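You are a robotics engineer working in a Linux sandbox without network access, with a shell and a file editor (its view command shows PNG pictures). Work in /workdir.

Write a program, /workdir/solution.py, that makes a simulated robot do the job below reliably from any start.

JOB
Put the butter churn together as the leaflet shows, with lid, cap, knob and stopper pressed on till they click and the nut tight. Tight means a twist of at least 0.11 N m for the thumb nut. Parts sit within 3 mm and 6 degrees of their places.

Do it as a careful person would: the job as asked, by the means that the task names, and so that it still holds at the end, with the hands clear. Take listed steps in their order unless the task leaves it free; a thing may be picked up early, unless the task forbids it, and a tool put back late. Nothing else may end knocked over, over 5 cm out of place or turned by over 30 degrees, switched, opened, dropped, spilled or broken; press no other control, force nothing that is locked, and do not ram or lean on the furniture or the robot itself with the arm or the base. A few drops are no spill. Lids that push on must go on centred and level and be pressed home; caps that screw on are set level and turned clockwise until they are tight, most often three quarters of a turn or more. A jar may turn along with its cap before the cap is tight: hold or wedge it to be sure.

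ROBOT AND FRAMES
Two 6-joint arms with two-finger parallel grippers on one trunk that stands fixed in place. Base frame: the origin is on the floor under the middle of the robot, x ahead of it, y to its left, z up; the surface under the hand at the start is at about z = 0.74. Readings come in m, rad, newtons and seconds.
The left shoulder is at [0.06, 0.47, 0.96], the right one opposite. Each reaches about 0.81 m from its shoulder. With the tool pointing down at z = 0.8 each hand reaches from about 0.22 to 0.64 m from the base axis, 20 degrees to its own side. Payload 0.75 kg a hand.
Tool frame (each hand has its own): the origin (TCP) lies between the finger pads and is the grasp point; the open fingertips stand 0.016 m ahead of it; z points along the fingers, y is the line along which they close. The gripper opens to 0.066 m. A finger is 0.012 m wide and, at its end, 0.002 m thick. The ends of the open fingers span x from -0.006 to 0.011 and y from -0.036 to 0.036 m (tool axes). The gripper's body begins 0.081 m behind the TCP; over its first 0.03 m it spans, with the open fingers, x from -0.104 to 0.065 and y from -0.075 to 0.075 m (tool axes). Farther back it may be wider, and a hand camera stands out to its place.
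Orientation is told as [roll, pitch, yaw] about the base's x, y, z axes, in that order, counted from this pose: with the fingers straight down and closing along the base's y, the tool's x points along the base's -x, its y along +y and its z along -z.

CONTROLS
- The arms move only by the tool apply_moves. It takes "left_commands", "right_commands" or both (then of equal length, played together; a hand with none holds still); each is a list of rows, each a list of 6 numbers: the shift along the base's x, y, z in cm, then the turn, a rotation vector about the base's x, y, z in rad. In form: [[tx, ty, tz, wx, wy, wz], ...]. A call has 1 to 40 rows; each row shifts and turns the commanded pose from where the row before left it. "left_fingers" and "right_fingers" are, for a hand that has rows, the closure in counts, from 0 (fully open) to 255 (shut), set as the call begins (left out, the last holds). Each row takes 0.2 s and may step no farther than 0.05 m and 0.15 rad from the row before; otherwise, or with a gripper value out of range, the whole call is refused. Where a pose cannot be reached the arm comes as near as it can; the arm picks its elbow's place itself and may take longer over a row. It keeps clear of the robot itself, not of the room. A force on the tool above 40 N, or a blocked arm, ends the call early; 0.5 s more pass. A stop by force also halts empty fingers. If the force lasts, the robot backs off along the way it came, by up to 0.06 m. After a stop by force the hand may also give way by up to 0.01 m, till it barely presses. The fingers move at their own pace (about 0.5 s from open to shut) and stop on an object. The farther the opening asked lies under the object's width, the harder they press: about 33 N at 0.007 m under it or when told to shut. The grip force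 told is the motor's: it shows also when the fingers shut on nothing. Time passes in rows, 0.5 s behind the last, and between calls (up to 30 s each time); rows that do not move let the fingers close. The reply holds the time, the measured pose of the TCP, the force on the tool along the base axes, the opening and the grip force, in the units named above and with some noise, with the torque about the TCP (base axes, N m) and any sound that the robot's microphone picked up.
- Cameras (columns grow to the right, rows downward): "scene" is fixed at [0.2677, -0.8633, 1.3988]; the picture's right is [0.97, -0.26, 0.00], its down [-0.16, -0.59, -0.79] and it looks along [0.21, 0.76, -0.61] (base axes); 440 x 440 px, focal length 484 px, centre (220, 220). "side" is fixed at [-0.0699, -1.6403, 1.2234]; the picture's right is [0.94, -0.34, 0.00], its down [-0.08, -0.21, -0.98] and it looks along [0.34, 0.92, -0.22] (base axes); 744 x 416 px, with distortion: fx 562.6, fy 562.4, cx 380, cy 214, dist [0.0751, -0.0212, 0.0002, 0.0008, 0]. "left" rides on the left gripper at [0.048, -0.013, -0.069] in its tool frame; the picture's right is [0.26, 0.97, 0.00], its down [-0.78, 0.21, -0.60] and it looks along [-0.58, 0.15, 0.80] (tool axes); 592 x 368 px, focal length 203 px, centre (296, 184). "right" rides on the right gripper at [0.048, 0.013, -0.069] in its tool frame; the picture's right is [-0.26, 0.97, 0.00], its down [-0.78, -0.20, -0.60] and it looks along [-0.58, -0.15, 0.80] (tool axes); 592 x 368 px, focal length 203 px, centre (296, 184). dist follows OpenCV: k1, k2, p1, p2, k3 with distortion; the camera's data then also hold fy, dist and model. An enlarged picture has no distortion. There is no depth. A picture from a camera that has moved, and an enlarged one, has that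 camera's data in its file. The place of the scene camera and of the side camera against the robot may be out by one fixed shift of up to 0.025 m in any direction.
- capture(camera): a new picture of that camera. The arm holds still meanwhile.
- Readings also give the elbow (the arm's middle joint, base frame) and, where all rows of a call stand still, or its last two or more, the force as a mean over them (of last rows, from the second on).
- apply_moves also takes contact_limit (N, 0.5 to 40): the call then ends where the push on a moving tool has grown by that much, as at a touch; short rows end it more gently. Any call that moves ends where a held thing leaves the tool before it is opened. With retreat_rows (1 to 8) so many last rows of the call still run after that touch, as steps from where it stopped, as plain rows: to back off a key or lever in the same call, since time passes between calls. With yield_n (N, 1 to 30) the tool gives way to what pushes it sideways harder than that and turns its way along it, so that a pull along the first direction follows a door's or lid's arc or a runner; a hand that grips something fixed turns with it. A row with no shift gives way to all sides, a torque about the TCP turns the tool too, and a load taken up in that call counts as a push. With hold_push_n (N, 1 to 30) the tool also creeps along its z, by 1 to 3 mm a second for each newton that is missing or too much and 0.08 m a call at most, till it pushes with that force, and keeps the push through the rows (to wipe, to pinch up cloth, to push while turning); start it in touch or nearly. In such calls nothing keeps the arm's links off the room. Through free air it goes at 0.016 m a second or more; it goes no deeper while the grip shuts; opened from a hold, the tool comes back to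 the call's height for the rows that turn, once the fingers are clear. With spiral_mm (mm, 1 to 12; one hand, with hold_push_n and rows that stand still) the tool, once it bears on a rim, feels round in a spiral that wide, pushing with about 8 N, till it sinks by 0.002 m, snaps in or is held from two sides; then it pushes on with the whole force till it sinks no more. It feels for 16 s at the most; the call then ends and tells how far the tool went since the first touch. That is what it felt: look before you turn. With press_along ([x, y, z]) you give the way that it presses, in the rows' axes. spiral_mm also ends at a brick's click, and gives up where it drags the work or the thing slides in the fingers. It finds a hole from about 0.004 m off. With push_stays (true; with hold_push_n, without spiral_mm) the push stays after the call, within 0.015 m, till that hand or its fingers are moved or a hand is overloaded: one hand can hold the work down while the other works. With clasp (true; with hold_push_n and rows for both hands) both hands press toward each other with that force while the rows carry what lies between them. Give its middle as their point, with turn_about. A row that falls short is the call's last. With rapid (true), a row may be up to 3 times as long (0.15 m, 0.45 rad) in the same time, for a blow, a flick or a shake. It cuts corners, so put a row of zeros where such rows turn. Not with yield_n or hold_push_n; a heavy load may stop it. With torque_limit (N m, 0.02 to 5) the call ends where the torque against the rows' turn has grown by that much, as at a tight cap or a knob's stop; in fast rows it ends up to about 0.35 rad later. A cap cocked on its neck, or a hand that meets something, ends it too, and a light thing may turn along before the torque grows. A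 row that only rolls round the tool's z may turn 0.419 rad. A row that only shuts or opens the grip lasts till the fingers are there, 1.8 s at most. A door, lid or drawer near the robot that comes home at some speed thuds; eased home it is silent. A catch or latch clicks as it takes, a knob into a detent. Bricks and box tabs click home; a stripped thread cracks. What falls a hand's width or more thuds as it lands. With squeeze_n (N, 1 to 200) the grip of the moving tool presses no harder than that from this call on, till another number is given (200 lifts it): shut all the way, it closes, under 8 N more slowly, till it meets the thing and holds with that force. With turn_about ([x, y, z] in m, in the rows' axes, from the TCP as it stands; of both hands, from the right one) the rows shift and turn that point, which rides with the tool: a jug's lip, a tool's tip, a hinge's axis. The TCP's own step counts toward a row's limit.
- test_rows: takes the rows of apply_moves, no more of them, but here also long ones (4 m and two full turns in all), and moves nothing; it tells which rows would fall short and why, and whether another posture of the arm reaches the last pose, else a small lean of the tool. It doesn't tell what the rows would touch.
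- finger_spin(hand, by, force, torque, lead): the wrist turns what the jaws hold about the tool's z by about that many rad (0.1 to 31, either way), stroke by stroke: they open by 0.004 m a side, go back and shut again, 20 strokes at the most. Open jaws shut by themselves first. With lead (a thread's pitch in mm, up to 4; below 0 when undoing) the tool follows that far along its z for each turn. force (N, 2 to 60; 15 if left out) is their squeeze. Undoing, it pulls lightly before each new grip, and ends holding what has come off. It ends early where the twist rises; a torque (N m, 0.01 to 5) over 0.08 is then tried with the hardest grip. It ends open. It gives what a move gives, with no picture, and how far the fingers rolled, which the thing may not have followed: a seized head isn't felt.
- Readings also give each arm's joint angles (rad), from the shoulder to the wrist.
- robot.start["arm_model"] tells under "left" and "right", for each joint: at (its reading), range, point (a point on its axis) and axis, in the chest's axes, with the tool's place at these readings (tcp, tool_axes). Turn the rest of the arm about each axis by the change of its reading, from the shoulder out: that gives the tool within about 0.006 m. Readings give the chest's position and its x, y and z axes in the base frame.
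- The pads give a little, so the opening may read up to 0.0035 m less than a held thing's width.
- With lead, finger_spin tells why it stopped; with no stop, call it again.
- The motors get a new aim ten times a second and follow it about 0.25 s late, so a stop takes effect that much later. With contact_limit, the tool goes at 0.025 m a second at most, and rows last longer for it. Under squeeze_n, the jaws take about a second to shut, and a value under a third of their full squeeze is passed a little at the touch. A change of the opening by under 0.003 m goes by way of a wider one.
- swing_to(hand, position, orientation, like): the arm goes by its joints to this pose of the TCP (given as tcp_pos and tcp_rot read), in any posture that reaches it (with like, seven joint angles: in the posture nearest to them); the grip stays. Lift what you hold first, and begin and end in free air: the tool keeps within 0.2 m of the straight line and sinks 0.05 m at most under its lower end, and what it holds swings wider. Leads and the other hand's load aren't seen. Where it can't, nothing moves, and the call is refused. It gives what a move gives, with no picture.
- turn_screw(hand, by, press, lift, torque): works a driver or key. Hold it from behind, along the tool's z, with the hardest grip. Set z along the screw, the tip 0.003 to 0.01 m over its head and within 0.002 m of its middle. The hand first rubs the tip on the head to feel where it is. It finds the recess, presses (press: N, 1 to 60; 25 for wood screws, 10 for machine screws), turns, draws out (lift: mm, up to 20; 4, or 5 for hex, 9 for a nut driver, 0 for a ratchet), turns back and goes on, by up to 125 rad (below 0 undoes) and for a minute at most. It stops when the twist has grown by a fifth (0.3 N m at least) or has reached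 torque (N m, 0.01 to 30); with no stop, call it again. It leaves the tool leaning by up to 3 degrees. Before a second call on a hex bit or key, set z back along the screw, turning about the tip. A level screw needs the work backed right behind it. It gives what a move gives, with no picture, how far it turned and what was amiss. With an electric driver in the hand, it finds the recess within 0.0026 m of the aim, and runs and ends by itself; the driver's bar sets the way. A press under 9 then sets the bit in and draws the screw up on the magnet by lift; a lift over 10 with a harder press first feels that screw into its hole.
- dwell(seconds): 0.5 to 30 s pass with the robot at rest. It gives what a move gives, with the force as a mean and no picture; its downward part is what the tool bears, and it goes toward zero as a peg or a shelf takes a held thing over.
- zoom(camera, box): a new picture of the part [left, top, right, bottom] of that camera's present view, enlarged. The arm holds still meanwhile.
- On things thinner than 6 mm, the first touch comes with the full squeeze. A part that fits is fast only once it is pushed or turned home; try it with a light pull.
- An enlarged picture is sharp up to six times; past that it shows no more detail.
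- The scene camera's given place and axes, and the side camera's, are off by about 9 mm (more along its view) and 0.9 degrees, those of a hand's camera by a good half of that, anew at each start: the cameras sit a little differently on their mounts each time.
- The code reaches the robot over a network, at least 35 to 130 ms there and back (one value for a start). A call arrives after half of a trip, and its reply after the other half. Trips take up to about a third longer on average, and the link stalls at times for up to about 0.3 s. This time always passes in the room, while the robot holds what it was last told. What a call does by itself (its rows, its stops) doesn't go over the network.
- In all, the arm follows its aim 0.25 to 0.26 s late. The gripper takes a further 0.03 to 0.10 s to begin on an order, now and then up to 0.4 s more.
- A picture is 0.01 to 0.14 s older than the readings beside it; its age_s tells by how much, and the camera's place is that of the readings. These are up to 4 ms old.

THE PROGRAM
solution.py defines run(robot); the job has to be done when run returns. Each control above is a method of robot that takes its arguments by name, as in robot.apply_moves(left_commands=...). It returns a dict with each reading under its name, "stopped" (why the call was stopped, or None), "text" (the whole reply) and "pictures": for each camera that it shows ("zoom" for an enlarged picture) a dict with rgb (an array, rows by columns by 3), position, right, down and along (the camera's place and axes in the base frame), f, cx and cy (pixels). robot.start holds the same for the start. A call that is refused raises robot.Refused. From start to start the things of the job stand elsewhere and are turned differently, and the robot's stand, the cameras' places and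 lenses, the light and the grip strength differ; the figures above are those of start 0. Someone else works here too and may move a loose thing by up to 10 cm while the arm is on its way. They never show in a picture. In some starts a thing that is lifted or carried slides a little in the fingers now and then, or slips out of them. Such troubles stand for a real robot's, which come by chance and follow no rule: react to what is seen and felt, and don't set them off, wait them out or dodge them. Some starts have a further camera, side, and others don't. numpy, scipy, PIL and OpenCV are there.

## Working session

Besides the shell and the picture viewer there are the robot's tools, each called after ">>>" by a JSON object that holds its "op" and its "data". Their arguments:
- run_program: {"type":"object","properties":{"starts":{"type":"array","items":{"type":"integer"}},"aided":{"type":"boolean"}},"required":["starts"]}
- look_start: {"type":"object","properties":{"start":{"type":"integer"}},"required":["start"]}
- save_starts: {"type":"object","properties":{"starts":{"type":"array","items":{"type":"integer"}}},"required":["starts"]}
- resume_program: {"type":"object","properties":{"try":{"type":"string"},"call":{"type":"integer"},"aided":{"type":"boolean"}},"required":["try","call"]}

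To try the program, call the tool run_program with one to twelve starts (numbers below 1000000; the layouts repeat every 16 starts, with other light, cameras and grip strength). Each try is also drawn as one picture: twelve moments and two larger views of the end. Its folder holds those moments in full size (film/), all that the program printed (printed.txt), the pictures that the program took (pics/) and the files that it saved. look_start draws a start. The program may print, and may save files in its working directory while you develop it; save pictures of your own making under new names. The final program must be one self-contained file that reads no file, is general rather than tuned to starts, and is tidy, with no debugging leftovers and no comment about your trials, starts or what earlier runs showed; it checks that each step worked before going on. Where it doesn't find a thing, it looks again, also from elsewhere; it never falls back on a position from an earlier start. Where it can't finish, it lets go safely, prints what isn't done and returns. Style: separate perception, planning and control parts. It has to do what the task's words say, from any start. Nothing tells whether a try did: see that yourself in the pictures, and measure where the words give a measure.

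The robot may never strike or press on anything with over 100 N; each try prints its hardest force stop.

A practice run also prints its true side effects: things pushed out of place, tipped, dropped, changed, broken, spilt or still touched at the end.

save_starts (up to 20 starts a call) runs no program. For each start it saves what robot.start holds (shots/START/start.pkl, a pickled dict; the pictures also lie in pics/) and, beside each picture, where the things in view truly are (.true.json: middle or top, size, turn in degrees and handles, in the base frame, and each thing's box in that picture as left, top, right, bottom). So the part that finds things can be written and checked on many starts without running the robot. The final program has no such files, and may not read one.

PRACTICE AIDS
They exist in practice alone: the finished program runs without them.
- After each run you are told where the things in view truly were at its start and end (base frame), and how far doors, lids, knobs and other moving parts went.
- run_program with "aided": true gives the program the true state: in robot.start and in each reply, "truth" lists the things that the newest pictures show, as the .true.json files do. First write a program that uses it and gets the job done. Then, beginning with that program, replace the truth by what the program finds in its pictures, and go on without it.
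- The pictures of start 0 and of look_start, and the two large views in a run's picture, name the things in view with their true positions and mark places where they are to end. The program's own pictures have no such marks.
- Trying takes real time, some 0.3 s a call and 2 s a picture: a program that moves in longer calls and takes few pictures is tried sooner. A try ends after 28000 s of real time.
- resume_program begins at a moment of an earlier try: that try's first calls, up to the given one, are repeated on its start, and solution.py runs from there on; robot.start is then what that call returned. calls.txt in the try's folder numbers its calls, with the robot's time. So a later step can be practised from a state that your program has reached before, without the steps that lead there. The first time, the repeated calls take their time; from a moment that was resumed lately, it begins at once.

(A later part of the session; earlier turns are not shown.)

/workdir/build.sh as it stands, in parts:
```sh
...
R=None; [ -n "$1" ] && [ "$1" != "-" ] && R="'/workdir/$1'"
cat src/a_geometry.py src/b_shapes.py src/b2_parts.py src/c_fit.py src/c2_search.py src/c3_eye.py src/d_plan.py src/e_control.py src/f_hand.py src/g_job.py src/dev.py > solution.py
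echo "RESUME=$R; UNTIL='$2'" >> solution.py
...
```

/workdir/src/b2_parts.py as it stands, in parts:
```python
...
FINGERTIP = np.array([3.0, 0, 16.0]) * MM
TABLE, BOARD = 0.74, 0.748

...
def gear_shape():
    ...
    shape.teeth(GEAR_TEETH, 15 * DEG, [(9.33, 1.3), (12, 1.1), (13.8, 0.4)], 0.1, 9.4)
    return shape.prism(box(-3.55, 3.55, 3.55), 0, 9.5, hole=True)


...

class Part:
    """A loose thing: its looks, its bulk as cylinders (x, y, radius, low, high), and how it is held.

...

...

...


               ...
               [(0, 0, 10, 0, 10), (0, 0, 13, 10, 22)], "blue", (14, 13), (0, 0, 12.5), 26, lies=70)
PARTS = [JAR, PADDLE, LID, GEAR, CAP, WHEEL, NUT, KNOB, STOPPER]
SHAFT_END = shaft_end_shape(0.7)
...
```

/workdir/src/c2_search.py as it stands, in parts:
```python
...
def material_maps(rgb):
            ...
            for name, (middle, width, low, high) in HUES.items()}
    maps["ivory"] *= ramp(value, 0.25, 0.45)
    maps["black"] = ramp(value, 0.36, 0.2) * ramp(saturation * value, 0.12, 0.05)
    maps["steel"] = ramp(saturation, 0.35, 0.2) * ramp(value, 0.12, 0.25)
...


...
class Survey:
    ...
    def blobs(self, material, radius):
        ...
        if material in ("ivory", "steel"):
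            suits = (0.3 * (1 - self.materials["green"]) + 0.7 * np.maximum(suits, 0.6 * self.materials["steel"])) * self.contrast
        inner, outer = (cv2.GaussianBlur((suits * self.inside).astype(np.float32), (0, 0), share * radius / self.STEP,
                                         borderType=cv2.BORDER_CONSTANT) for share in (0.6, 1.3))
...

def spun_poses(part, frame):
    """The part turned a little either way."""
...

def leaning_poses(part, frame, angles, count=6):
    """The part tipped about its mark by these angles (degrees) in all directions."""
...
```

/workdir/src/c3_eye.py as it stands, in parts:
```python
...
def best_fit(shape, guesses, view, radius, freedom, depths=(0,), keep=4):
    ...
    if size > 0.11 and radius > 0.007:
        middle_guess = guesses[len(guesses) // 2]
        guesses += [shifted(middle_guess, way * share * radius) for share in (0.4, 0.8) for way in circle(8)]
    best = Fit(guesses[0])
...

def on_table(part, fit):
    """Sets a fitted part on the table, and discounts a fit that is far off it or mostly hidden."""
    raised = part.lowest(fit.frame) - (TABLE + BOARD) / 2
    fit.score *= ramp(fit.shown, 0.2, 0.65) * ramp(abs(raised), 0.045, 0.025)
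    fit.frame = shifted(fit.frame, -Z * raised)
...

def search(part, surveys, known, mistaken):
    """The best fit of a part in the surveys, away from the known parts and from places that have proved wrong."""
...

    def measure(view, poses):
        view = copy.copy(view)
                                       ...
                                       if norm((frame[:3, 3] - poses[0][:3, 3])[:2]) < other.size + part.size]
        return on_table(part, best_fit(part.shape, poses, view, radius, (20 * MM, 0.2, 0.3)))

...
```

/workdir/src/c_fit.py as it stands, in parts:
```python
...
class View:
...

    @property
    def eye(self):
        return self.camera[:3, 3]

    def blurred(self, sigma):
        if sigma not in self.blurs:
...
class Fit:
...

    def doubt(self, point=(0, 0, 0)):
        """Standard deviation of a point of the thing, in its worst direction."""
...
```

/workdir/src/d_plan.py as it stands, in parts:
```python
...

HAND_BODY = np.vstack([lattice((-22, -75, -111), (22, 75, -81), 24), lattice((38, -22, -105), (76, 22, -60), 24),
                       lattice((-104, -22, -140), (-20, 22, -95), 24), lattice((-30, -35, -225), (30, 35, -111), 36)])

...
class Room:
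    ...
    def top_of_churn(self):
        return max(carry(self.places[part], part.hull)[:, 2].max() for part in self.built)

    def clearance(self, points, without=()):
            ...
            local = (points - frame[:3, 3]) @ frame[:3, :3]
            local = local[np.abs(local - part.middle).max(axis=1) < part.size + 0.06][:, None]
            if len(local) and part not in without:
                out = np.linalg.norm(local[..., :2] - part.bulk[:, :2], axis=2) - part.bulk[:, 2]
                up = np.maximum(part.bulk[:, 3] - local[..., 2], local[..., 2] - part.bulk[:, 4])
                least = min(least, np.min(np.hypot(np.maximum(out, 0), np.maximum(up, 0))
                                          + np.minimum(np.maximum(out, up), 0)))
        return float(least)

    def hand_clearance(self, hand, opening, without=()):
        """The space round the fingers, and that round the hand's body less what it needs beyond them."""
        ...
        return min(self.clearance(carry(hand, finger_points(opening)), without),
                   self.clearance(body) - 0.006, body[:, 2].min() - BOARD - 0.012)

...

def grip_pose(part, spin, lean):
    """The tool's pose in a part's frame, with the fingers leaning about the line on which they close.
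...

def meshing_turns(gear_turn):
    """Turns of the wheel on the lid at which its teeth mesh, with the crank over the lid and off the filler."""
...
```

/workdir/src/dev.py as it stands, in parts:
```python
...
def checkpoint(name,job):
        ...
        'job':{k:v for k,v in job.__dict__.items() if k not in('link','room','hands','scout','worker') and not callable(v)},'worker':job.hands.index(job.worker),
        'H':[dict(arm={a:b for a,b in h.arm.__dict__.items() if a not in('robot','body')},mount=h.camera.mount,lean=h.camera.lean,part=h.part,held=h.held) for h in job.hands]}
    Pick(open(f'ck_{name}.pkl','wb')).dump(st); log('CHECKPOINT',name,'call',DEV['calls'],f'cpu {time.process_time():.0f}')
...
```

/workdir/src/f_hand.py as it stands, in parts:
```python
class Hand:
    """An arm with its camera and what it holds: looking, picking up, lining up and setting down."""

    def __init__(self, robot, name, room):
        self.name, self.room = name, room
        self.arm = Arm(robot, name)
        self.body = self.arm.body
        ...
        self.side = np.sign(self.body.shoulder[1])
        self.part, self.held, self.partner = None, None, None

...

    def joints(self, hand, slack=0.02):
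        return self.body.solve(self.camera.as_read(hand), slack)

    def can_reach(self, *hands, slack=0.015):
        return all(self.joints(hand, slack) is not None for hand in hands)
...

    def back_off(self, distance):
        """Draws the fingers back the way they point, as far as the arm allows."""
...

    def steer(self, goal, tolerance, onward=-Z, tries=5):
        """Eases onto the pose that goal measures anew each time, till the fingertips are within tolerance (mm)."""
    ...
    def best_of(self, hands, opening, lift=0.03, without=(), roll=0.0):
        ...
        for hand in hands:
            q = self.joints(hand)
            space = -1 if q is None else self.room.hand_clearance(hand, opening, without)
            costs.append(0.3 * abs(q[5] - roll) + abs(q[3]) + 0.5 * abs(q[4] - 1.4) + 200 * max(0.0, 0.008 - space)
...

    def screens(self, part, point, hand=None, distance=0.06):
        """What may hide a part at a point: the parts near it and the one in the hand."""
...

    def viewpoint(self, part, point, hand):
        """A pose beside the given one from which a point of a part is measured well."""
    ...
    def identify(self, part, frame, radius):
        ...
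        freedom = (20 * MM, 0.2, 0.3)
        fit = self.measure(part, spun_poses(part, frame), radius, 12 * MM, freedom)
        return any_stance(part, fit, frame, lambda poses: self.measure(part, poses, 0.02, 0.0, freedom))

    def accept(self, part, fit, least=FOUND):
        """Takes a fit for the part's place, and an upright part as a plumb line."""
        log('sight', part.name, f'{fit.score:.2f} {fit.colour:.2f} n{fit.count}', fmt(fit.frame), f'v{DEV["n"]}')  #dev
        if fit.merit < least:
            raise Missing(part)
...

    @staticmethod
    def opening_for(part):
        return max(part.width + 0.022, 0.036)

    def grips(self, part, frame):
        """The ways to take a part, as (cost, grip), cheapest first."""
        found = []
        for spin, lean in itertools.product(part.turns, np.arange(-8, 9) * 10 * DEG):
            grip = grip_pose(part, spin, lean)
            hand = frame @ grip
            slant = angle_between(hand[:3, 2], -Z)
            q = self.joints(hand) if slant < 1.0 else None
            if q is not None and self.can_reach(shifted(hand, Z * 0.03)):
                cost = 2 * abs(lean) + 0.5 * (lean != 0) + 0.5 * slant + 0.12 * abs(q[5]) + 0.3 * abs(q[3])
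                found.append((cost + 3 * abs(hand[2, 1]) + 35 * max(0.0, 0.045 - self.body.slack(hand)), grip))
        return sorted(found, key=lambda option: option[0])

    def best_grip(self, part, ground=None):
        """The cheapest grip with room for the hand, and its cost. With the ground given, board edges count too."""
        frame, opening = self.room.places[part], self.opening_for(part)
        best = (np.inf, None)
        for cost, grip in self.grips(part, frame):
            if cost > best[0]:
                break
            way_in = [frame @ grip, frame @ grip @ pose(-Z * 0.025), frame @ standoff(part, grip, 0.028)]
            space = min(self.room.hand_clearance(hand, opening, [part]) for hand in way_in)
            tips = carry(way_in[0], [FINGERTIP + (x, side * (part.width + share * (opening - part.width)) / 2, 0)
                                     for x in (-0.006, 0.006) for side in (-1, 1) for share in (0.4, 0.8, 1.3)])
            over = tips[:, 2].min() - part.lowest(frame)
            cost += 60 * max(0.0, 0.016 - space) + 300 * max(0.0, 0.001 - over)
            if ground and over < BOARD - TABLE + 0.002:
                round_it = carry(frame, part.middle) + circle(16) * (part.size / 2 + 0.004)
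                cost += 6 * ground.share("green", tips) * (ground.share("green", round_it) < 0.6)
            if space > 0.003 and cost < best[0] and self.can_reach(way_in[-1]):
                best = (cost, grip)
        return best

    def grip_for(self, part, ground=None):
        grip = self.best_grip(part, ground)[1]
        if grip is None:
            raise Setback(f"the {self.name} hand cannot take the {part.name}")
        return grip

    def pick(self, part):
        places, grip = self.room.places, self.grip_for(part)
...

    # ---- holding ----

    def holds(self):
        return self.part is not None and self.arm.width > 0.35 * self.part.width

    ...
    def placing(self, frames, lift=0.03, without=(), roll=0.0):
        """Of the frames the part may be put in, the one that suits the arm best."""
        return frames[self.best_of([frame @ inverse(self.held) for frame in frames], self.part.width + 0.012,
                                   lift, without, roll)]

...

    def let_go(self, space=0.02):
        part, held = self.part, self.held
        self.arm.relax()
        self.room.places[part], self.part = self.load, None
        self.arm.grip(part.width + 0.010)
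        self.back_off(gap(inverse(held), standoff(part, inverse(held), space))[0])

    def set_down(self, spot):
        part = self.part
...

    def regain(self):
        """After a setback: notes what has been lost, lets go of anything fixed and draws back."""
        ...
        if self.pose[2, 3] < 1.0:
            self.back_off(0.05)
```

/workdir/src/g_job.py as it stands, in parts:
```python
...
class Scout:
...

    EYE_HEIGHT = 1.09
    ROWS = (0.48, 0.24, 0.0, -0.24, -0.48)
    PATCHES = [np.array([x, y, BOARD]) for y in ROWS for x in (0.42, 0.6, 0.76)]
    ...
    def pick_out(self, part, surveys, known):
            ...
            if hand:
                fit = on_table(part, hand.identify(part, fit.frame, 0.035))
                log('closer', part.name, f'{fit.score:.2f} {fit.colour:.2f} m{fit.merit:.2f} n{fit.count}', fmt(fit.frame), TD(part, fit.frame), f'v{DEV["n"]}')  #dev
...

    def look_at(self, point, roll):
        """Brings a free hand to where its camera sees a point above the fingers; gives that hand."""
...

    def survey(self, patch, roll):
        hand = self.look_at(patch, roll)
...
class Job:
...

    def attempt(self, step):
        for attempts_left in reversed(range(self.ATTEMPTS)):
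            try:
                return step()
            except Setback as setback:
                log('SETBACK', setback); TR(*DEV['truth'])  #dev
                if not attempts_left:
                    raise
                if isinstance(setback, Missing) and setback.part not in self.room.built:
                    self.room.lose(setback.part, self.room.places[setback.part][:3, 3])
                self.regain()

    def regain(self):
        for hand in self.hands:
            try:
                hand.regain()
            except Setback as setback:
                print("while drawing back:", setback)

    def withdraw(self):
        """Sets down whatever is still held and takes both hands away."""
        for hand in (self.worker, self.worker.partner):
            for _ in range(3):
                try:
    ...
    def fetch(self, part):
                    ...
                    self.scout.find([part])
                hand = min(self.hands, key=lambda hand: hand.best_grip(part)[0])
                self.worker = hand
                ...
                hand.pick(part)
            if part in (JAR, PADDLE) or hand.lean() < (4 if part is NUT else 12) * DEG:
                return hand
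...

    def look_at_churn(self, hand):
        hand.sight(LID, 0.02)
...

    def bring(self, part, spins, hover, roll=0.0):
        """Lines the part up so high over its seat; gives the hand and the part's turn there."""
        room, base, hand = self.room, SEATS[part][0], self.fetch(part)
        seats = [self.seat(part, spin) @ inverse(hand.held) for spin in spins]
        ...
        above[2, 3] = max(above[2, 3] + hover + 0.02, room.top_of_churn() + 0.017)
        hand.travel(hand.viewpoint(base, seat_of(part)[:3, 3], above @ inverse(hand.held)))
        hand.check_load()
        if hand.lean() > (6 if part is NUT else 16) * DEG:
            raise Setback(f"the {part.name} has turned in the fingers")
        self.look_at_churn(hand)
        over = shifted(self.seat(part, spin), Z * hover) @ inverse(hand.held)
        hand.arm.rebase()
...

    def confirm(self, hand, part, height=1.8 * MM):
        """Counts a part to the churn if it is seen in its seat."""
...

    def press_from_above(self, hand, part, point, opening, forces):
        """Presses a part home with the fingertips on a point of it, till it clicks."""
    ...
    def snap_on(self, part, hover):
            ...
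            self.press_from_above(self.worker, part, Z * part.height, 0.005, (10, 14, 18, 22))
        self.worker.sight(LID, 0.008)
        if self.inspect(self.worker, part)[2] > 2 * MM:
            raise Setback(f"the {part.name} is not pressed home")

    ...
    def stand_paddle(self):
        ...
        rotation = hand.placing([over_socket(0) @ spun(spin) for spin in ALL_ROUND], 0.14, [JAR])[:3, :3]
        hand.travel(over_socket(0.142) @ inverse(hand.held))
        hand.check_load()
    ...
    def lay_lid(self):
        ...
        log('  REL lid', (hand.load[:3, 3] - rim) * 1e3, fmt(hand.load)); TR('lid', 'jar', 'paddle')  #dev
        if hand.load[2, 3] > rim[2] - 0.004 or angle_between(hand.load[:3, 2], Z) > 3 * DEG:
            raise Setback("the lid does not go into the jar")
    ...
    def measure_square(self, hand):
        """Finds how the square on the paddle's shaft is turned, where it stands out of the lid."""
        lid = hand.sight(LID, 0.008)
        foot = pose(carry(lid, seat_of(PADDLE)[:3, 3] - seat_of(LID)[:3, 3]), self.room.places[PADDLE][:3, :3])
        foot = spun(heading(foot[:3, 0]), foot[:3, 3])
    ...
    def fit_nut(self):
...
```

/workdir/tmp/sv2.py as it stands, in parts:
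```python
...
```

```bash
cd /workdir; python3 - <<'E'
import os,glob
for s in (0,5,9):
    r=f'runs/036_start{s}'; t0=os.path.getmtime(r+'/solution.py')
    print(s,[(f.split('ck_')[1][:-4],round((os.path.getmtime(f)-t0)/60,1)) for f in sorted(glob.glob(r+'/ck_*.pkl'),key=os.path.getmtime)],len(glob.glob(r+'/pics/*.png')))
E
du -sh runs/036_start0 runs; df -h /workdir | tail -1; sed -n '296,336p;376,386p' runs/036_start0/log.txt | cut -c1-150
```

```text
0 [('survey', 1.8), ('jar', 2.6), ('paddle', 3.9), ('lid', 8.1), ('gear', 9.7), ('cap', 11.6), ('wheel', 13.7), ('nut', 29.2), ('knob', 32.8), ('stopper', 39.3)] 361
5 [('survey', 9.8), ('jar', 10.8), ('paddle', 12.7), ('lid', 14.4), ('gear', 16.2), ('cap', 18.2), ('wheel', 20.1), ('nut', 36.4)] 293
9 [('survey', 2.0), ('jar', 3.0), ('paddle', 4.6), ('lid', 6.8)] 81
136M	runs/036_start0
1.8G	runs
/dev/vda        252G  3.5G   78G   5% /
[373 529s]   lower 3.4 [-0.96 -0.07  0.39] [ 5.7 11.  14.9]
[374 531s]   lower 2.4 [-0.98 -0.07  0.49] [ -8.  -16.7  -0.7]
[375 531s]   load 0.82 0.80 [-0.6 -0.2 20.2] tilt 179.2 yaw 14.8 0.0248 v123
[376 531s] track lid 0.77 1.00 n238 [285.9  -1.1 864.8] tilt 0.1 yaw -176.0 v124
[376 531s]   REL nut [-0.1  0.   6.9] tilt 0.4 yaw -0.0
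[376 531s]    truth nut [0.25, -0.004, 0.922] 69.0 tilt 0 [0.916, 0.928]
[383 559s] sight lid 0.66 0.90 n339 [282.3  -6.4 850. ] tilt 0.9 yaw -176.9 v125
[385 562s] sight lid 0.65 0.97 n328 [280.9  -6.3 851. ] tilt 0.3 yaw -176.9 v126
[387 566s] sight lid 0.67 1.00 n303 [280.4  -5.8 851.5] tilt 0.1 yaw -177.1 v127
[387 566s]   miss [ 2.74 -0.19 -0.41] 0.4
[389 568s] sight lid 0.66 0.96 n304 [280.5  -5.7 851.3] tilt 0.2 yaw -177.2 v128
[389 568s]   miss [0.07 0.53 1.25] 0.4
[393 572s] sight lid 0.83 0.97 n106 [285.1  -1.2 865.3] tilt 0.6 yaw -176.1 v129
[394 572s]   INSPECT nut 0.74 0.93 n187 [-0.5 -0.2  6.7] tilt 1.1 yaw 90.0 v130
[394 572s]    truth nut [0.249, -0.004, 0.921] -135.0 tilt 0 [0.915, 0.928]
[395 572s] track lid 0.86 0.90 n106 [284.4  -1.1 864.9] tilt 0.0 yaw -176.1 v131
[395 572s]   miss [-0.15 -0.07  3.09] 2.3
[397 575s] track lid 0.87 0.92 n111 [284.2  -1.  864.5] tilt 0.1 yaw -176.1 v132
[397 575s]   miss [ 0.72 -1.83 -0.28] 1.2
[399 578s] track lid 0.87 0.98 n109 [284.   -1.2 864.5] tilt 0.1 yaw -176.1 v133
[399 578s]   miss [-0.16 -0.45  1.15] 0.7
[403 598s]   stroke False 2.8566936186680616 0.052388248691549906
[407 608s] sight lid 0.78 0.83 n119 [281.7  -2.  864.5] tilt 0.2 yaw -176.0 v134
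[408 608s]   INSPECT nut 0.75 0.93 n187 [-0.4  0.1  5.5] tilt 0.8 yaw 90.0 v135
[408 608s]    truth nut [0.246, -0.005, 0.92] -99.0 tilt 0 [0.914, 0.926]
[409 608s] track lid 0.84 0.88 n121 [281.8  -1.8 864.6] tilt 0.1 yaw -176.0 v136
[409 608s]   miss [ 3.22 -0.08  2.69] 0.9
[411 611s] track lid 0.87 0.94 n113 [281.6  -1.5 864.3] tilt 0.1 yaw -176.0 v137
[411 611s]   miss [ 1.21 -0.32  0.55] 0.3
[413 614s] track lid 0.84 0.89 n118 [281.6  -2.1 864. ] tilt 0.2 yaw -176.0 v138
[413 614s]   miss [ 1.86 -1.59 -0.78] 0.3
[415 616s] track lid 0.88 0.91 n114 [281.7  -1.7 864.5] tilt 0.1 yaw -176.0 v139
[415 616s]   miss [ 0.34 -0.57 -0.14] 0.3
[419 634s]   stroke False 2.857064306509441 0.027015587562149432
[423 645s] sight lid 0.85 0.95 n114 [281.   -2.  864.4] tilt 0.2 yaw -175.9 v140
[424 645s]   INSPECT nut 0.74 0.94 n187 [-0.6 -0.4  4.5] tilt 1.5 yaw 90.0 v141
[424 645s]    truth nut [0.246, -0.005, 0.919] -63.0 tilt 0 [0.913, 0.925]
[425 645s] track lid 0.88 0.97 n109 [281.3  -1.8 864.6] tilt 0.1 yaw -176.0 v142
[425 645s]   miss [ 0.43 -0.48  2.72] 0.3
[427 648s] track lid 0.87 0.94 n113 [281.3  -1.5 864.5] tilt 0.1 yaw -176.0 v143
[427 648s]   miss [-0.13  0.96 -0.71] 0.0
[483 788s]   miss [ 1.87  0.07 -0.62] 0.3
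[485 790s] track lid 0.86 0.92 n114 [281.6  -1.6 864.5] tilt 0.1 yaw -175.9 v164
[485 790s]   miss [ 0.94 -0.75 -0.96] 0.4
[488 794s]   > apply_moves stopped in row 3 (right hand): the torque grew by the amount asked; the commanded pose is now the measured one HEARD None
[488 794s]   stroke True -2.785349914264784 -0.1720660928076615
[495 802s]   tighten [0.16 0.21 0.22 0.18 0.25 0.27] 0.0245
[496 802s]    truth nut [0.247, -0.004, 0.916] 72.0 tilt 1 [0.91, 0.922]
[496 802s]    truth lid [0.284, -0.002, 0.892] -177.0 tilt 1 [0.862, 0.921]
[503 816s] sight lid 0.85 0.85 n172 [279.7  -1.9 864.3] tilt 0.2 yaw -175.8 v165
[504 816s]   INSPECT nut 0.75 1.00 n186 [-0.5  0.1  0.5] tilt 0.3 yaw 90.0 v166
[504 816s]    truth nut [0.244, -0.004, 0.915] 72.0 tilt 0 [0.909, 0.921]
```

```bash
cd /workdir; cat > tmp/o3.py <<'E'
import sys
sys.path.insert(0,'/workdir/tmp')
from off import *
import tools
job=loadjob('runs/036_start2/ck_jar.pkl'); h=job.hands[1]; h.arm.width=.009
J=job.room.places[JAR]; ims=[]
for lean in (0,15,30,45,60,75,-10,-20,-45):
  line=f'{lean}: '
  for height in (.142,.02):
    g=grip_pose(PADDLE,0.3,lean*DEG); P=pose(J[:3,3]+Z*(.008+height)); hand=P@g
    d1=h.camera.foresee(PADDLE.shape,P,hand,[]); n1=len(h.camera.blank.edges(PADDLE.shape,P)[0]); a=h.camera.blank.edges(PADDLE.shape,P)[1]
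    d2=h.camera.foresee(JAR.shape,J,hand,[(PADDLE.shape,P)],(0,0,.02)); n2=len(h.camera.blank.edges(JAR.shape,J)[0]); b=h.camera.blank.edges(JAR.shape,J)[1]
    line+=f' | h{height} foot {d1*1e3:.2f} n{n1} socket {d2*1e3:.2f} n{n2} view {angle_between((hand@h.camera.mount)[:3,2],-Z)/DEG:.0f}'
  im=np.full((368,592,3),255,np.uint8); v=h.camera.blank; v.screens=[]; c=v.edges(jaws(.009),hand)[1]
  for P_,col in((a,(200,100,0)),(b,(0,150,0)),(c,(0,0,0))):
      for p in P_: cv2.circle(im,tuple(int(x) for x in p),2,col,-1)
  cv2.rectangle(im,(0,0),(591,367),(0,0,0),2); cv2.putText(im,str(lean),(30,60),0,1,(255,0,0),2); ims.append(im)
  print(line)
tools.sheet(ims,'tmp/a.png',3,.55,False)
E
python3 tmp/o3.py
```

```text
0:  | h0.142 foot 0.43 n288 socket 0.34 n479 view 36 | h0.02 foot 0.43 n288 socket 0.10 n450 view 36
15:  | h0.142 foot 0.51 n284 socket 0.45 n387 view 22 | h0.02 foot 0.51 n284 socket 0.11 n387 view 22
30:  | h0.142 foot 0.58 n219 socket 0.54 n257 view 10 | h0.02 foot 0.58 n219 socket 0.14 n291 view 10
45:  | h0.142 foot 0.60 n185 socket 0.66 n120 view 13 | h0.02 foot 0.60 n185 socket 0.26 n223 view 13
60:  | h0.142 foot 0.75 n155 socket 6.08 n56 view 26 | h0.02 foot 0.75 n155 socket 0.28 n187 view 26
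75:  | h0.142 foot 0.60 n152 socket 3.93 n74 view 40 | h0.02 foot 0.60 n152 socket 0.17 n216 view 40
-10:  | h0.142 foot 0.36 n290 socket 0.36 n369 view 46 | h0.02 foot 0.36 n290 socket 0.10 n432 view 46
-20:  | h0.142 foot 0.31 n279 socket 0.41 n189 view 56 | h0.02 foot 0.31 n279 socket 0.11 n398 view 56
-45:  | h0.142 foot 0.35 n251 socket 6.85 n36 view 81 | h0.02 foot 0.35 n251 socket 0.14 n228 view 81
```

View /workdir/tmp/a.png

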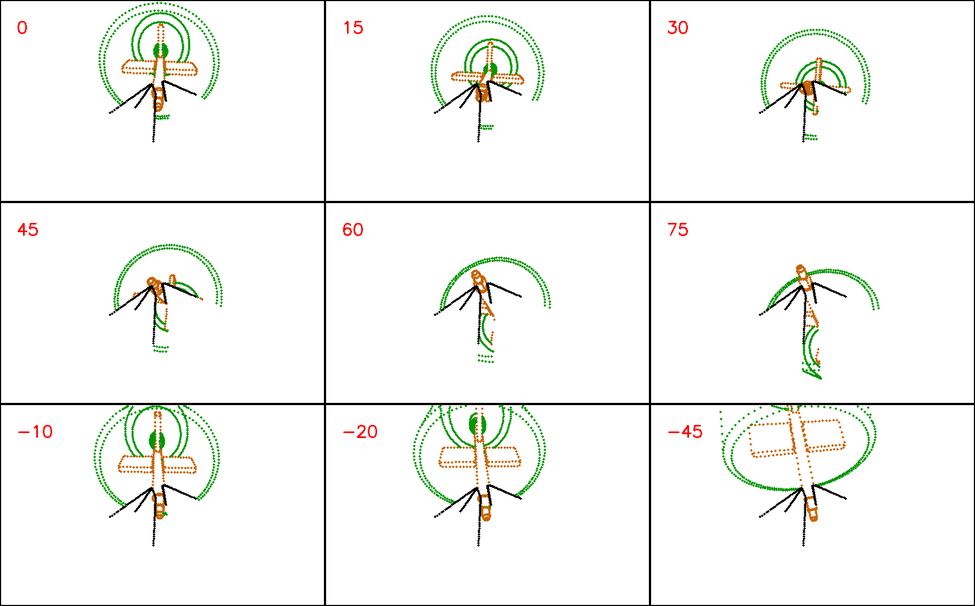

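```bash
cd /workdir; cp -r src src_036; python3 - <<'E'
def sub(path, pairs):
    s=open(path).read()
    for a,b in pairs:
        if isinstance(a,tuple):
            i=s.index(a[0]); j=s.index(a[1],i) if a[1] else len(s); s=s[:i]+b+s[j:]
        else:
            assert s.count(a)==1,(path,a,s.count(a)); s=s.replace(a,b)
    open(path,'w').write(s)

sub('src/b2_parts.py',[
("return shape.prism(box(-3.55, 3.55, 3.55), 0, 9.5, hole=True)","return shape.prism(box(-3.55, 3.55, 3.55), 0, 9.5, step=0.9, hole=True)"),
(('class Part:','PARTS = [JAR'),'''class Hold:
    """A place to grip a part, in mm: the point on which the fingertips close, and the width there.

    They close along the part's y, turned by one of the turns (degrees, each with its cost) or by half a round more.
    A round part has no turns.
    """

    def __init__(self, point, width, turns=None):
        self.point, self.width = np.array(point) * MM, width * MM
        self.turns = turns and [((angle + half) * DEG, cost) for angle, cost in turns.items() for half in (0, 180)]


class Part:
    """A loose thing: its looks, its bulk as cylinders (x, y, radius, low, high), and where it can be held.

    mark is the height and the radius of its most telling patch, which is of the given material.
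    period is the turn after which it looks the same, 0 for a round thing; lies is its tilt once it has fallen over.
    """

    def __init__(self, name, shape, bulk, material, mark, *holds, period=0.0, lies=None):
        self.name, self.shape, self.material, self.period, self.lies = name, shape, material, period, lies
        self.bulk, self.mark, self.holds, self.width = np.array(bulk) * MM, np.array(mark) * MM, holds, holds[0].width
        self.hull = np.vstack([circle(12 if r < 0.02 else 24) * r + (x, y, z) for x, y, r, low, high in self.bulk
                               for z in np.linspace(low, high, 2 + int((high - low) / 0.03))])
        self.height = self.hull[:, 2].max()
        self.middle = np.array([0, 0, self.height / 2])
        self.size = float(np.ptp(self.hull, axis=0).max())

    def lowest(self, frame):
        return carry(frame, self.hull)[:, 2].min()

    def highest(self, frame):
        return carry(frame, self.hull)[:, 2].max()

    def distance(self, points):
        """The least distance from points in the part's frame to its bulk, below 0 inside."""
        out = np.linalg.norm(points[:, None, :2] - self.bulk[:, :2], axis=2) - self.bulk[:, 2]
        up = np.maximum(self.bulk[:, 3] - points[:, 2:], points[:, 2:] - self.bulk[:, 4])
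        return np.min(np.hypot(np.maximum(out, 0), np.maximum(up, 0)) + np.minimum(np.maximum(out, up), 0))


JAR = Part("jar", jar_shape(), [(0, 0, 56, 0, 130)], "ivory", (0, 25), Hold((0, 53.7, 108), 4))
PADDLE = Part("paddle", paddle_shape(), [(0, 0, 5, 0, 148), (0, 0, 41, 23, 83)], "wood", (54, 22),
              Hold((0, 0, 121), 10), period=np.pi, lies=112)
LID = Part("lid", lid_shape(), [(0, 0, 58, 0, 15), (POST, 0, 5, 15, 58), (FILLER, 0, 14, 15, 26)], "red", (14, 50),
           Hold((POST, 0, 32), 10, {90 + off: abs(off) / 20 for off in range(-90, 90, 10)}), period=2 * np.pi)
GEAR = Part("gear", gear_shape(), [(0, 0, 13.8, 0, 9.5)], "brass", (6, 12),
            Hold((0, 0, 2.5), 27, dict.fromkeys(range(0, 180, 30), 0)), period=np.pi / 2)
CAP = Part("cap", turned_shape("black", (0, 0), (8, 0), (8, 11), (6, 13), (0, 13)),
           [(0, 0, 8, 0, 13)], "black", (7, 8), Hold((0, 0, 3.5), 16), lies=90)
WHEEL = Part("wheel", wheel_shape(),
             [(0, 0, 28, 0, 9.5), (0, 0, 11, 9, 30), *((x, 0, 7, 25, 29.6) for x in (13, 21, 29, 37, 45, 52)),
              (CRANK, 0, 3.4, 30, 46)], "ivory", (12, 26),
             Hold((0, 0, 15), 22, {off: abs(off) / 40 for off in range(-20, 21, 10)}),
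             Hold((CRANK, 0, 33.5), 7, {90 + off: 2 + abs(off) / 60 for off in range(-90, 90, 10)}), period=2 * np.pi)
NUT = Part("nut", turned_shape("steel", (0, 0), (12.5, 0), (13.5, 1), (13.5, 11), (12.5, 12), (4.35, 12), (4.35, 2),
                               faint=(6,)), [(0, 0, 13.5, 0, 12)], "steel", (7, 13), Hold((0, 0, 4), 26))
KNOB = Part("knob", turned_shape("wood", (0, 0), (9.5, 0), (9.5, 30), (7.5, 32), (0, 32)),
            [(0, 0, 9.5, 0, 32)], "wood", (16, 12), Hold((0, 0, 16), 19), lies=90)
STOPPER = Part("stopper", turned_shape("blue", (0, 0), (8, 0), (9.8, 4), (9.8, 10), (13, 10), (13, 19.9), (11, 22),
                                       (0, 22), faint=(2,)),
               [(0, 0, 10, 0, 10), (0, 0, 13, 10, 22)], "blue", (14, 13), Hold((0, 0, 12.5), 26), lies=70)
''')])

sub('src/c2_search.py',[
('''    maps["ivory"] *= ramp(value, 0.25, 0.45)
''','''    maps["ivory"] = np.maximum(maps["ivory"], 0.75 * ramp(saturation, 0.25, 0.15)) * ramp(value, 0.25, 0.45)
'''),
('''            suits = (0.3 * (1 - self.materials["green"]) + 0.7 * np.maximum(suits, 0.6 * self.materials["steel"])) * self.contrast
''','''            suits = 0.3 * (1 - self.materials["green"]) + 0.7 * np.maximum(suits, 0.6 * self.materials["steel"])
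            suits = suits * self.contrast
'''),
(('def spun_poses','def leaning_poses'),'''def spun_poses(part, frame, most=7.5 * DEG):
    """The part turned either way, by so much at most."""
    most, step = min(most, part.period / 2), (2.5 if most < 10 * DEG else 5) * DEG
    return [frame @ spun(k * step) for k in sorted(range(-round(most / step), round(most / step) + 1), key=abs)]


''')])

sub('src/c3_eye.py',[
('''def on_table(part, fit):
    """Sets a fitted part on the table, and discounts a fit that is far off it or mostly hidden."""
    raised = part.lowest(fit.frame) - (TABLE + BOARD) / 2
''','''def settled(part, fit, level=GROUND):
    """Sets a fitted part down on a level, and discounts a fit that is far off it or mostly hidden."""
    raised = part.lowest(fit.frame) - level
'''),
("def search(part, surveys, known, mistaken):","def search(part, surveys, known, mistaken, level=GROUND):"),
("return on_table(part, best_fit(part.shape, poses, view, radius, (20 * MM, 0.2, 0.3)))","return settled(part, best_fit(part.shape, poses, view, radius, (20 * MM, 0.2, 0.3)), level)"),
('''        middle_guess = guesses[len(guesses) // 2]
        guesses += [shifted(middle_guess, way''','''        guesses += [shifted(guesses[len(depths) // 2], way'''),
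])
sub('src/b2_parts.py',[("TABLE, BOARD = 0.74, 0.748","TABLE, BOARD, GROUND = 0.74, 0.748, 0.744")])

sub('src/c_fit.py',[
('''    def doubt(self, point=(0, 0, 0)):''','''    @property
    def tilt_doubt(self):
        return np.inf if self.covariance is None else float(np.sqrt(np.linalg.eigvalsh(self.covariance[3:5, 3:5])[-1]))

    def doubt(self, point=(0, 0, 0)):''')])

sub('src/d_plan.py',[
("lattice((38, -22, -105), (76, 22, -60), 24),\n","lattice((38, -30, -105), (76, 30, -75), 24),\n                       lattice((45, -30, -75), (64, 30, -56), 24),"),
(",                       lattice((-104, -22, -140), (-20, 22, -95), 24), lattice",", lattice((-104, -22, -140), (-20, 22, -95), 24),\n                       lattice"),
("        return max(carry(self.places[part], part.hull)[:, 2].max() for part in self.built)","        return max(part.highest(self.places[part]) for part in self.built)"),
(("            local = local[np.abs(local - part.middle)","        return float(least)"),'''            local = local[np.abs(local - part.middle).max(axis=1) < part.size + 0.06]
            if len(local) and part not in without:
                least = min(least, part.distance(local))
'''),
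("    def hand_clearance(self, hand, opening, without=()):","    def hand_clearance(self, hand, opening, without=(), floor=TABLE):"),
("body[:, 2].min() - BOARD - 0.012)","body[:, 2].min() - floor - 0.002)"),
(("def grip_pose(","def meshing_turns"),'''class Grip:
    """A way to take a part: the tool's pose in its frame, with the fingers leaning about the line they close on.

    The nut is held on the axis of the wrist, all else in the middle of the fingertips.
    """

    def __init__(self, part, hold, spin, lean, penalty):
        self.part, self.width, self.opening = part, hold.width, max(hold.width + 0.022, 0.036)
        self.cost, self.firm = penalty + 2 * abs(lean) + 0.5 * (lean != 0), penalty < 0.6
        rotation = turn(Z * spin) @ turn(Y * lean) @ TOOL_DOWN
        point = hold.point + Z * 4 * MM * abs(np.sin(lean))
        if part is JAR:
            point = turn(Z * spin) @ point
        self.pose = pose(point - rotation @ (FINGERTIP * Z if part is NUT and lean == 0 else FINGERTIP), rotation)

    def fouls(self):
        """Whether the shut fingers would meet more of the part than the place where they hold it."""
        return self.part is not JAR and self.part.distance(carry(self.pose, finger_points(self.width + 0.002))) < 0


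def all_grips(part, frame, outward):
    """The grips on a part; those on a round one start from the way it leans, or else from a way outward."""
    way = frame[:3, :3].T @ (Z if frame[2, 2] < np.cos(8 * DEG) else outward)
    for hold in part.holds:
        for spin, penalty in hold.turns or [(heading(way) + angle, 0) for angle in np.arange(0, 360, 10) * DEG]:
            for lean in np.arange(-80, 81, 5) * DEG:
                if (frame[2, :3] @ (np.cos(spin), np.sin(spin), 0)) * np.sin(lean) + frame[2, 2] * np.cos(lean) > 0.5:
                    yield Grip(part, hold, spin, lean, penalty)


def standoff(part, frame, hand, space):
    """The pose straight above the hand's at which the fingertips leave that much space over the part."""
    return shifted(hand, Z * max(0.005, part.highest(frame) + space - carry(hand, FINGERTIP)[2]))


''')])

sub('src/f_hand.py',[
("        self.part, self.held, self.partner = None, None, None","        self.part, self.held, self.grip, self.partner = None, None, None, None"),
("    def joints(self, hand, slack=0.02):","    def joints(self, hand, slack=0.008):"),
("    def can_reach(self, *hands, slack=0.015):","    def can_reach(self, *hands, slack=0.008):"),
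(("    def back_off(","    def steer("),'''    def back_off(self, shift):
        """Goes straight by a shift, or as much of it as the arm allows."""
        for share in (1.0, 0.6, 0.3):
            if self.can_reach(shifted(self.pose, shift * share), slack=0.002):
                return self.move(shifted(self.pose, shift * share))

'''),
("            q = self.joints(hand)\n            space","            q = self.joints(hand, 0.015)\n            space"),
(("    def viewpoint(","    def measure("),'''    def viewpoint(self, hand, *sights):
        """A pose beside or above the given one from which the sights, each a part and a point of it, show well."""
        shifts = [way * offset + Z * rise for offset in (0.0, 0.03, 0.06, 0.1) for rise in (0.0, 0.04)
                  for way in circle(10 if offset else 1)]
        shifts = [shift for shift in shifts
                  if not shift.any() or self.room.clearance(carry(shifted(hand, shift), self.bulk())) > 0.012]
        return shifted(hand, min(shifts, key=lambda shift: 0.004 * norm(shift) + sum(
            self.doubt_from(shifted(hand, shift), part, point) for part, point in sights)))

'''),
("        fit = self.measure(part, spun_poses(part, frame), radius, 12 * MM, freedom)\n","""        fit = self.measure(part, spun_poses(part, frame), radius, 12 * MM, freedom)
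        if part.period:
            turned = self.measure(part, spun_poses(part, fit.frame if fit.merit > FOUND else frame, np.pi),
                                  0.006 if fit.merit > FOUND else radius, 0.0, freedom)
            fit = max(fit, turned, key=lambda fit: fit.merit)
"""),
("""f'{fit.score:.2f} {fit.colour:.2f} n{fit.count}', fmt(fit.frame), f'v{DEV["n"]}')  #dev
        if fit.merit < least:""","""f'{fit.score:.2f} {fit.colour:.2f} n{fit.count} td{fit.tilt_doubt / DEG:.2f}', fmt(fit.frame), f'v{DEV["n"]}')  #dev
        if fit.merit < least:"""),
(("    @staticmethod\n    def opening_for","    # ---- holding"),'''    def grips(self, part, frame):
        """The ways in which the arm can take a part, as (cost, grip), cheapest first."""
        found = []
        for grip in all_grips(part, frame, frame[:3, 3] - self.body.shoulder):
            hand = frame @ grip.pose
            q = self.joints(hand) if self.body.slack(hand) > 0 else None
            if q is not None:
                found.append((grip.cost + 0.5 * angle_between(hand[:3, 2], -Z) + 0.12 * abs(q[5]) + 0.3 * abs(q[3])
                              + 3 * abs(hand[2, 1]) + 35 * max(0.0, 0.045 - self.body.slack(hand)), grip))
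        return sorted(found, key=lambda option: option[0])

    def best_grip(self, part, ground=None):
        """The cheapest grip with room for the hand, and its cost. With the ground given, board edges count too."""
        frame, best = self.room.places[part], (np.inf, None)
        floor = part.lowest(frame)
        for cost, grip in self.grips(part, frame):
            if cost > best[0]:
                break
            hand = frame @ grip.pose
            way_in = [hand, standoff(part, frame, hand, 0.0), standoff(part, frame, hand, 0.02)]
            if not self.can_reach(*way_in) or grip.fouls():
                continue
            space = min(self.room.hand_clearance(place, grip.opening, [part], floor) for place in way_in)
            tips = carry(hand, [FINGERTIP + (x, side * (grip.width + share * (grip.opening - grip.width)) / 2, 0)
                                for x in (-0.006, 0.006) for side in (-1, 1) for share in (0.4, 0.8, 1.3)])
            over = tips[:, 2].min() - floor
            cost += 60 * max(0.0, 0.016 - space) + 300 * max(0.0, 0.001 - over)
            if ground and over < BOARD - TABLE + 0.002:
                round_it = carry(frame, part.middle) + circle(16) * (part.size / 2 + 0.004)
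                cost += 6 * ground.share("green", tips) * (ground.share("green", round_it) < 0.6)
            if space > 0.003 and cost < best[0]:
                best = (cost, grip)
        return best

    def look_over(self, part):
        """Goes above a part and measures it, its neighbours and the ground round it; gives the best grip."""
        places, frame, grip = self.room.places, self.room.places[part], self.best_grip(part)[1]
        aboves = [standoff(part, frame, frame @ grip.pose, space) for space in (0.06, 0.04, 0.02)] if grip else []
        above = next((hand for hand in aboves if self.can_reach(hand, slack=0.015)), None)
        if above is not None:
            self.travel(above, opening=FULL_OPENING)
        elif not self.look_at(carry(frame, part.middle)):
            raise Setback(f"the {part.name} is out of reach")
        self.accept(part, self.identify(part, frame, 0.04))
        for other in self.room.neighbours(part, places[part][:3, 3], 0.11):
            if other not in self.room.built:
                fit = self.measure(other, spun_poses(other, places[other]), 0.035, 6 * MM)
                if fit.merit > SURE:
                    self.room.update(other, fit.frame)
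        foot = np.r_[places[part][:2, 3], part.lowest(places[part]) + 0.004]
        view = self.camera.view([foot], 0.05, [(part.shape, places[part])])
        return self.best_grip(part, Survey(view, foot, 0.06))[1]

    def pick(self, part):
        places, grip = self.room.places, self.look_over(part)
        if grip is None:
            raise Setback(f"the {self.name} hand cannot take the {part.name}")

        def near():
            return standoff(part, places[part], places[part] @ grip.pose, 0.01)

        self.travel(near(), opening=grip.opening)
        self.sight(part, 0.012)
        self.move(near(), shifted(places[part] @ grip.pose, Z * 0.002))
        self.steer(lambda: self.sight(part, 0.005) @ grip.pose, np.array([1.0, 1.5, 1.3]) * (3 if part is JAR else 1))
        self.part, self.held, self.grip = part, inverse(self.pose) @ places.pop(part), grip
        self.arm.grip(grip.width + 0.008, 2)
        self.arm.grip(0.0, 5)
        log('  gripped', self.arm.width, self.arm.reply[self.name + '_grip_force'], fmt(self.held), self.arm.q)  #dev
        self.back_off(Z * 0.025)
        self.check_load()

'''),
("self.arm.width > 0.35 * self.part.width","self.arm.width > 0.35 * self.grip.width"),
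("self.part.width + 0.012,\n                                   lift","self.grip.width + 0.012,\n                                   lift"),
(("    def let_go(","    def set_down("),'''    def let_go(self, space=0.02):
        part, frame = self.part, self.load
        self.arm.relax()
        self.room.places[part], self.part = self.load, None
        self.arm.grip(self.grip.width + 0.010)
        self.back_off(standoff(part, frame, self.pose, space)[:3, 3] - self.pose[:3, 3])

'''),
("            self.back_off(0.05)","            self.back_off(Z * 0.05)"),
("    def screens(self, part",'''    def look_at(self, point, roll=0.0):
        """Goes to where the camera sees a point from high up, above the fingers; tells whether there is such a place."""
        for tilt in sorted(np.arange(-20, 56, 5) * DEG, key=abs):
            rotation = tool_rotation(self.body.bearing(point), tilt, roll)
            ray = rotation @ unit([-0.3, 0, 1])
            eye = point + ray * (self.EYE_HEIGHT - point[2]) / min(ray[2], -0.2)
            there = pose(eye - rotation @ self.camera.mount[:3, 3], rotation)
            if self.can_reach(there, slack=0.03) and there[0, 3] > 0.18:
                self.partner.park()
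                self.travel(there, opening=None if self.part else FULL_OPENING)
                return True
        return False

    def screens(self, part'''),
('''setting down."""

    def __init__''','''setting down."""

    EYE_HEIGHT = 1.09

    def __init__'''),
])

sub('src/g_job.py',[
("    EYE_HEIGHT = 1.09\n",""),
("fit = on_table(part, hand.identify","fit = settled(part, hand.identify"),
(("    def look_at(self, point, roll):","    def survey("),'''    def find_churn(self):
        """Finds the churn anew after it has been moved: by its lid, or before that by the jar."""
        part = LID if LID in self.room.built else JAR
        frame, level = self.room.places[part], TABLE + seat_of(LID)[2, 3] * (part is LID)
        for roll in (0.0, np.pi / 2, -np.pi / 2):
            survey = self.survey(np.r_[frame[:2, 3], level + 0.005], roll)
            fit = search(part, [survey] if survey else [], {}, [], level)
            log('churn', part.name, f'{fit.score:.2f} m{fit.merit:.2f}', fmt(fit.frame), TD(part, fit.frame))  #dev
            if fit.merit > FOUND:
                return self.room.update(part, spun(heading((fit.frame if part is LID else frame)[:3, 0]), fit.frame[:3, 3]))

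    def look_at(self, point, roll):
        """Brings the nearest free hand to where its camera sees a point; gives that hand."""
        def effort(hand):
            return hand.part is not None, hand.body.reach(point) - 0.03 * (hand.pose[1, 3] * hand.side < 0.4)

        return next((hand for hand in sorted(self.hands, key=effort) if hand.look_at(point, roll)), None)

'''),
(("    def attempt(self","    def regain("),'''    def attempt(self, step):
        setback = None
        for number in range(self.ATTEMPTS):
            try:
                if setback:
                    self.recover(setback, number)
                return step()
            except Setback as newest:
                log('SETBACK', newest); TR(*DEV['truth'])  #dev
                setback = newest
        raise setback

    def recover(self, setback, number):
        """Draws back and finds out where things are. A part that has failed twice in one grip is set down."""
        self.regain()
        if isinstance(setback, Missing) and setback.part in self.room.built:
            self.scout.find_churn()
        elif isinstance(setback, Missing):
            self.room.lose(setback.part, self.room.places[setback.part][:3, 3])
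        elif number % 3 == 0 and self.worker.part not in (None, PADDLE):
            self.worker.set_down(self.resting_spot(self.worker))

'''),
("hand = min(self.hands, key=lambda hand: hand.best_grip(part)[0])","point = self.room.places[part][:3, 3]\n                hand = min(self.hands, key=lambda hand: (hand.best_grip(part)[0], hand.body.reach(point)))"),
("if part in (JAR, PADDLE) or hand.lean() < (4 if part is NUT else 12) * DEG:","if part in (JAR, PADDLE) or hand.grip.firm and hand.lean() < (4 if part is NUT else 13) * DEG:"),
(("    def look_at_churn(","    def bring("),'''    def look_at_churn(self, hand, near, part):
        """Measures the churn, and what the part sits on, from a good place near the given pose of the hand."""
        base = SEATS[part][0]
        main = base if base is JAR else LID
        sights = [(main, Z * 0.06), (base, seat_of(part)[:3, 3])]
        hand.travel(hand.viewpoint(near, *sights))
        hand.sight(main, 0.02)
        hand.sight(main, 0.004)
        if WHEEL in self.room.built:
            self.inspect(hand, WHEEL)

'''),
("""        hand.travel(hand.viewpoint(base, seat_of(part)[:3, 3], above @ inverse(hand.held)))
        hand.check_load()
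        if hand.lean() > (6 if part is NUT else 16) * DEG:
            raise Setback(f"the {part.name} has turned in the fingers")
        self.look_at_churn(hand)
""","""        self.look_at_churn(hand, above @ inverse(hand.held), part)
        hand.check_load()
        if hand.lean() > (6 if part is NUT else 17) * DEG:
            raise Setback(f"the {part.name} has turned in the fingers")
"""),
("room, base, hand = self.room, SEATS[part][0], self.fetch(part)","room, hand = self.room, self.fetch(part)"),
(("    def confirm(","    def press_from_above"),'''    def sits(self, hand, part, height):
        """Whether the part is seen in its seat, to within a height. A doubt is settled by a look from a better place."""
        for better in (False, True):
            try:
                if better:
                    self.look_at_churn(hand, shifted(hand.pose, Z * 0.01), part)
                else:
                    hand.track(JAR if part is PADDLE else LID)
                offset = self.inspect(hand, part)
                if norm(offset[:2]) < 2.5 * MM and offset[2] < height:
                    return True
            except Setback:
                if better:
                    raise
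        return False

    def confirm(self, hand, part, height=1.8 * MM):
        """Counts a part to the churn if it is seen in its seat."""
        if not self.sits(hand, part, height):
            raise Setback(f"the {part.name} does not sit in its place")
        self.room.built.append(part)

'''),
("""        self.worker.sight(LID, 0.008)
        if self.inspect(self.worker, part)[2] > 2 * MM:
""","""        if not self.sits(self.worker, part, 2.2 * MM):
"""),
(("        hand.travel(over_socket(0.142)","        hand.check_load()\n\n        def aim"),'''        self.look_at_churn(hand, over_socket(0.142) @ inverse(hand.held), PADDLE)
        hand.check_load()
        hand.arm.rebase()
        hand.move(shifted(hand.hand_for(over_socket(0.0)), Z * (hand.load[2, 3] - over_socket(0.0)[2, 3])),
                  hand.hand_for(over_socket(0.105)))
        hand.sight(JAR, 0.008)
        hand.arm.rebase()
        hand.move(hand.hand_for(over_socket(0.102)), hand.hand_for(over_socket(0.042)))
'''),
("rim[2] - 0.004 or","rim[2] - 0.0015 or"),
("""        hand.back_off(0.03)
""","""        hand.back_off(Z * 0.03)
"""),
("hand.partner.back_off(0.06)","hand.partner.back_off(-0.06 * hand.partner.pose[:3, 2])"),
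("""        hand.sight(LID, 0.008)
        if self.inspect(hand, NUT)[2] > 1.2 * MM:
""","""        if not self.sits(hand, NUT, 1.5 * MM):
"""),
])
sub('src/dev.py',[("part=h.part,held=h.held)","part=h.part,held=h.held,grip=None)")])
E
./build.sh; cat > tmp/o4.py <<'E'
import sys
sys.path.insert(0,'/workdir/tmp')
from off import *
job=loadjob('runs/036_start2/ck_survey.pkl')
for run in sys.argv[1:]:
    T=pickle.load(open(sorted(glob.glob(run+'/s*.pkl'))[-1],'rb'))['truth']; room=job.room; room.places.clear(); room.back=.6
    for p in PARTS:
        t=T[p.name]; R=turn(Z*t['yaw']*DEG)@turn(Y*t['tilt']*DEG); room.update(p,pose(np.array(t['centre'])-R@(p.middle+(X*.0153 if p is WHEEL else 0)),R))
    line=run[-7:]; t0=time.time()
    for p in PARTS:
        (c,g),h=min(((h.best_grip(p),h) for h in job.hands),key=lambda x:x[0][0])
        if g is None: line+=f' | {p.name} NONE'
        elif c>1.2:
            H=room.places[p]@g.pose
            line+=f' | {p.name} {c:.1f} L{angle_between(g.pose[:3,2],-Z)/DEG:.0f} s{h.body.slack(H)*1e3:.0f} b{(carry(H,HAND_BODY)[:,2].min()-p.lowest(room.places[p]))*1e3:.0f}'+('' if g.firm else ' LOOSE')
        room.places.pop(p)
    print(line,f'{time.time()-t0:.0f}s',flush=True)
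E
export OMP_NUM_THREADS=1; (python3 tmp/o4.py runs/034_start? > tmp/o1.txt 2>&1 &  python3 tmp/o4.py runs/035_start* > tmp/o2.txt 2>&1; wait); cat tmp/o1.txt tmp/o2.txt
```

```text
_start0 | nut 1.4 L20 s49 b52 | knob 2.5 L45 s49 b27 1s
_start1 | jar 2.0 L30 s43 b142 | wheel 2.4 L20 s40 b84 | knob 1.7 L25 s41 b57 1s
_start2 | paddle 2.7 L50 s51 b124 | knob NONE 1s
_start3 | paddle 1.4 L20 s56 b169 | cap 1.8 L30 s52 b37 | wheel 2.0 L30 s49 b35 | knob 2.2 L40 s45 b35 1s
_start4 | paddle 2.7 L50 s43 b124 | cap 1.3 L15 s42 b58 | wheel 2.5 L45 s46 b26 | knob 1.8 L30 s51 b50 1s
_start5 | knob 2.6 L45 s41 b27 | stopper 1.6 L25 s44 b54 1s
_start6 | jar 2.2 L35 s46 b134 | paddle 1.4 L20 s55 b169 | gear 1.2 L15 s51 b57 1s
_start7 | jar 1.9 L30 s51 b142 | stopper 2.5 L55 s47 b94 1s
start10 | jar 1.5 L20 s47 b156 | paddle 2.7 L50 s46 b124 | cap 2.0 L35 s52 b30 1s
start11 | knob 1.4 L20 s45 b64 | stopper 2.0 L20 s52 b24 1s
start12 | cap 1.9 L30 s42 b37 | nut 1.4 L20 s53 b52 1s
start13 | jar 1.6 L20 s42 b156 | stopper 2.0 L35 s48 b39 1s
start14 | jar 2.1 L35 s45 b134 | cap 1.9 L30 s46 b37 | knob 1.6 L25 s47 b57 1s
start15 | jar 2.3 L40 s46 b127 | knob 1.3 L15 s39 b71 1s
_start8 | wheel 3.8 L60 s39 b27 | knob 1.6 L20 s40 b64 1s
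_start9 | gear 2.3 L40 s52 b21 1s
```

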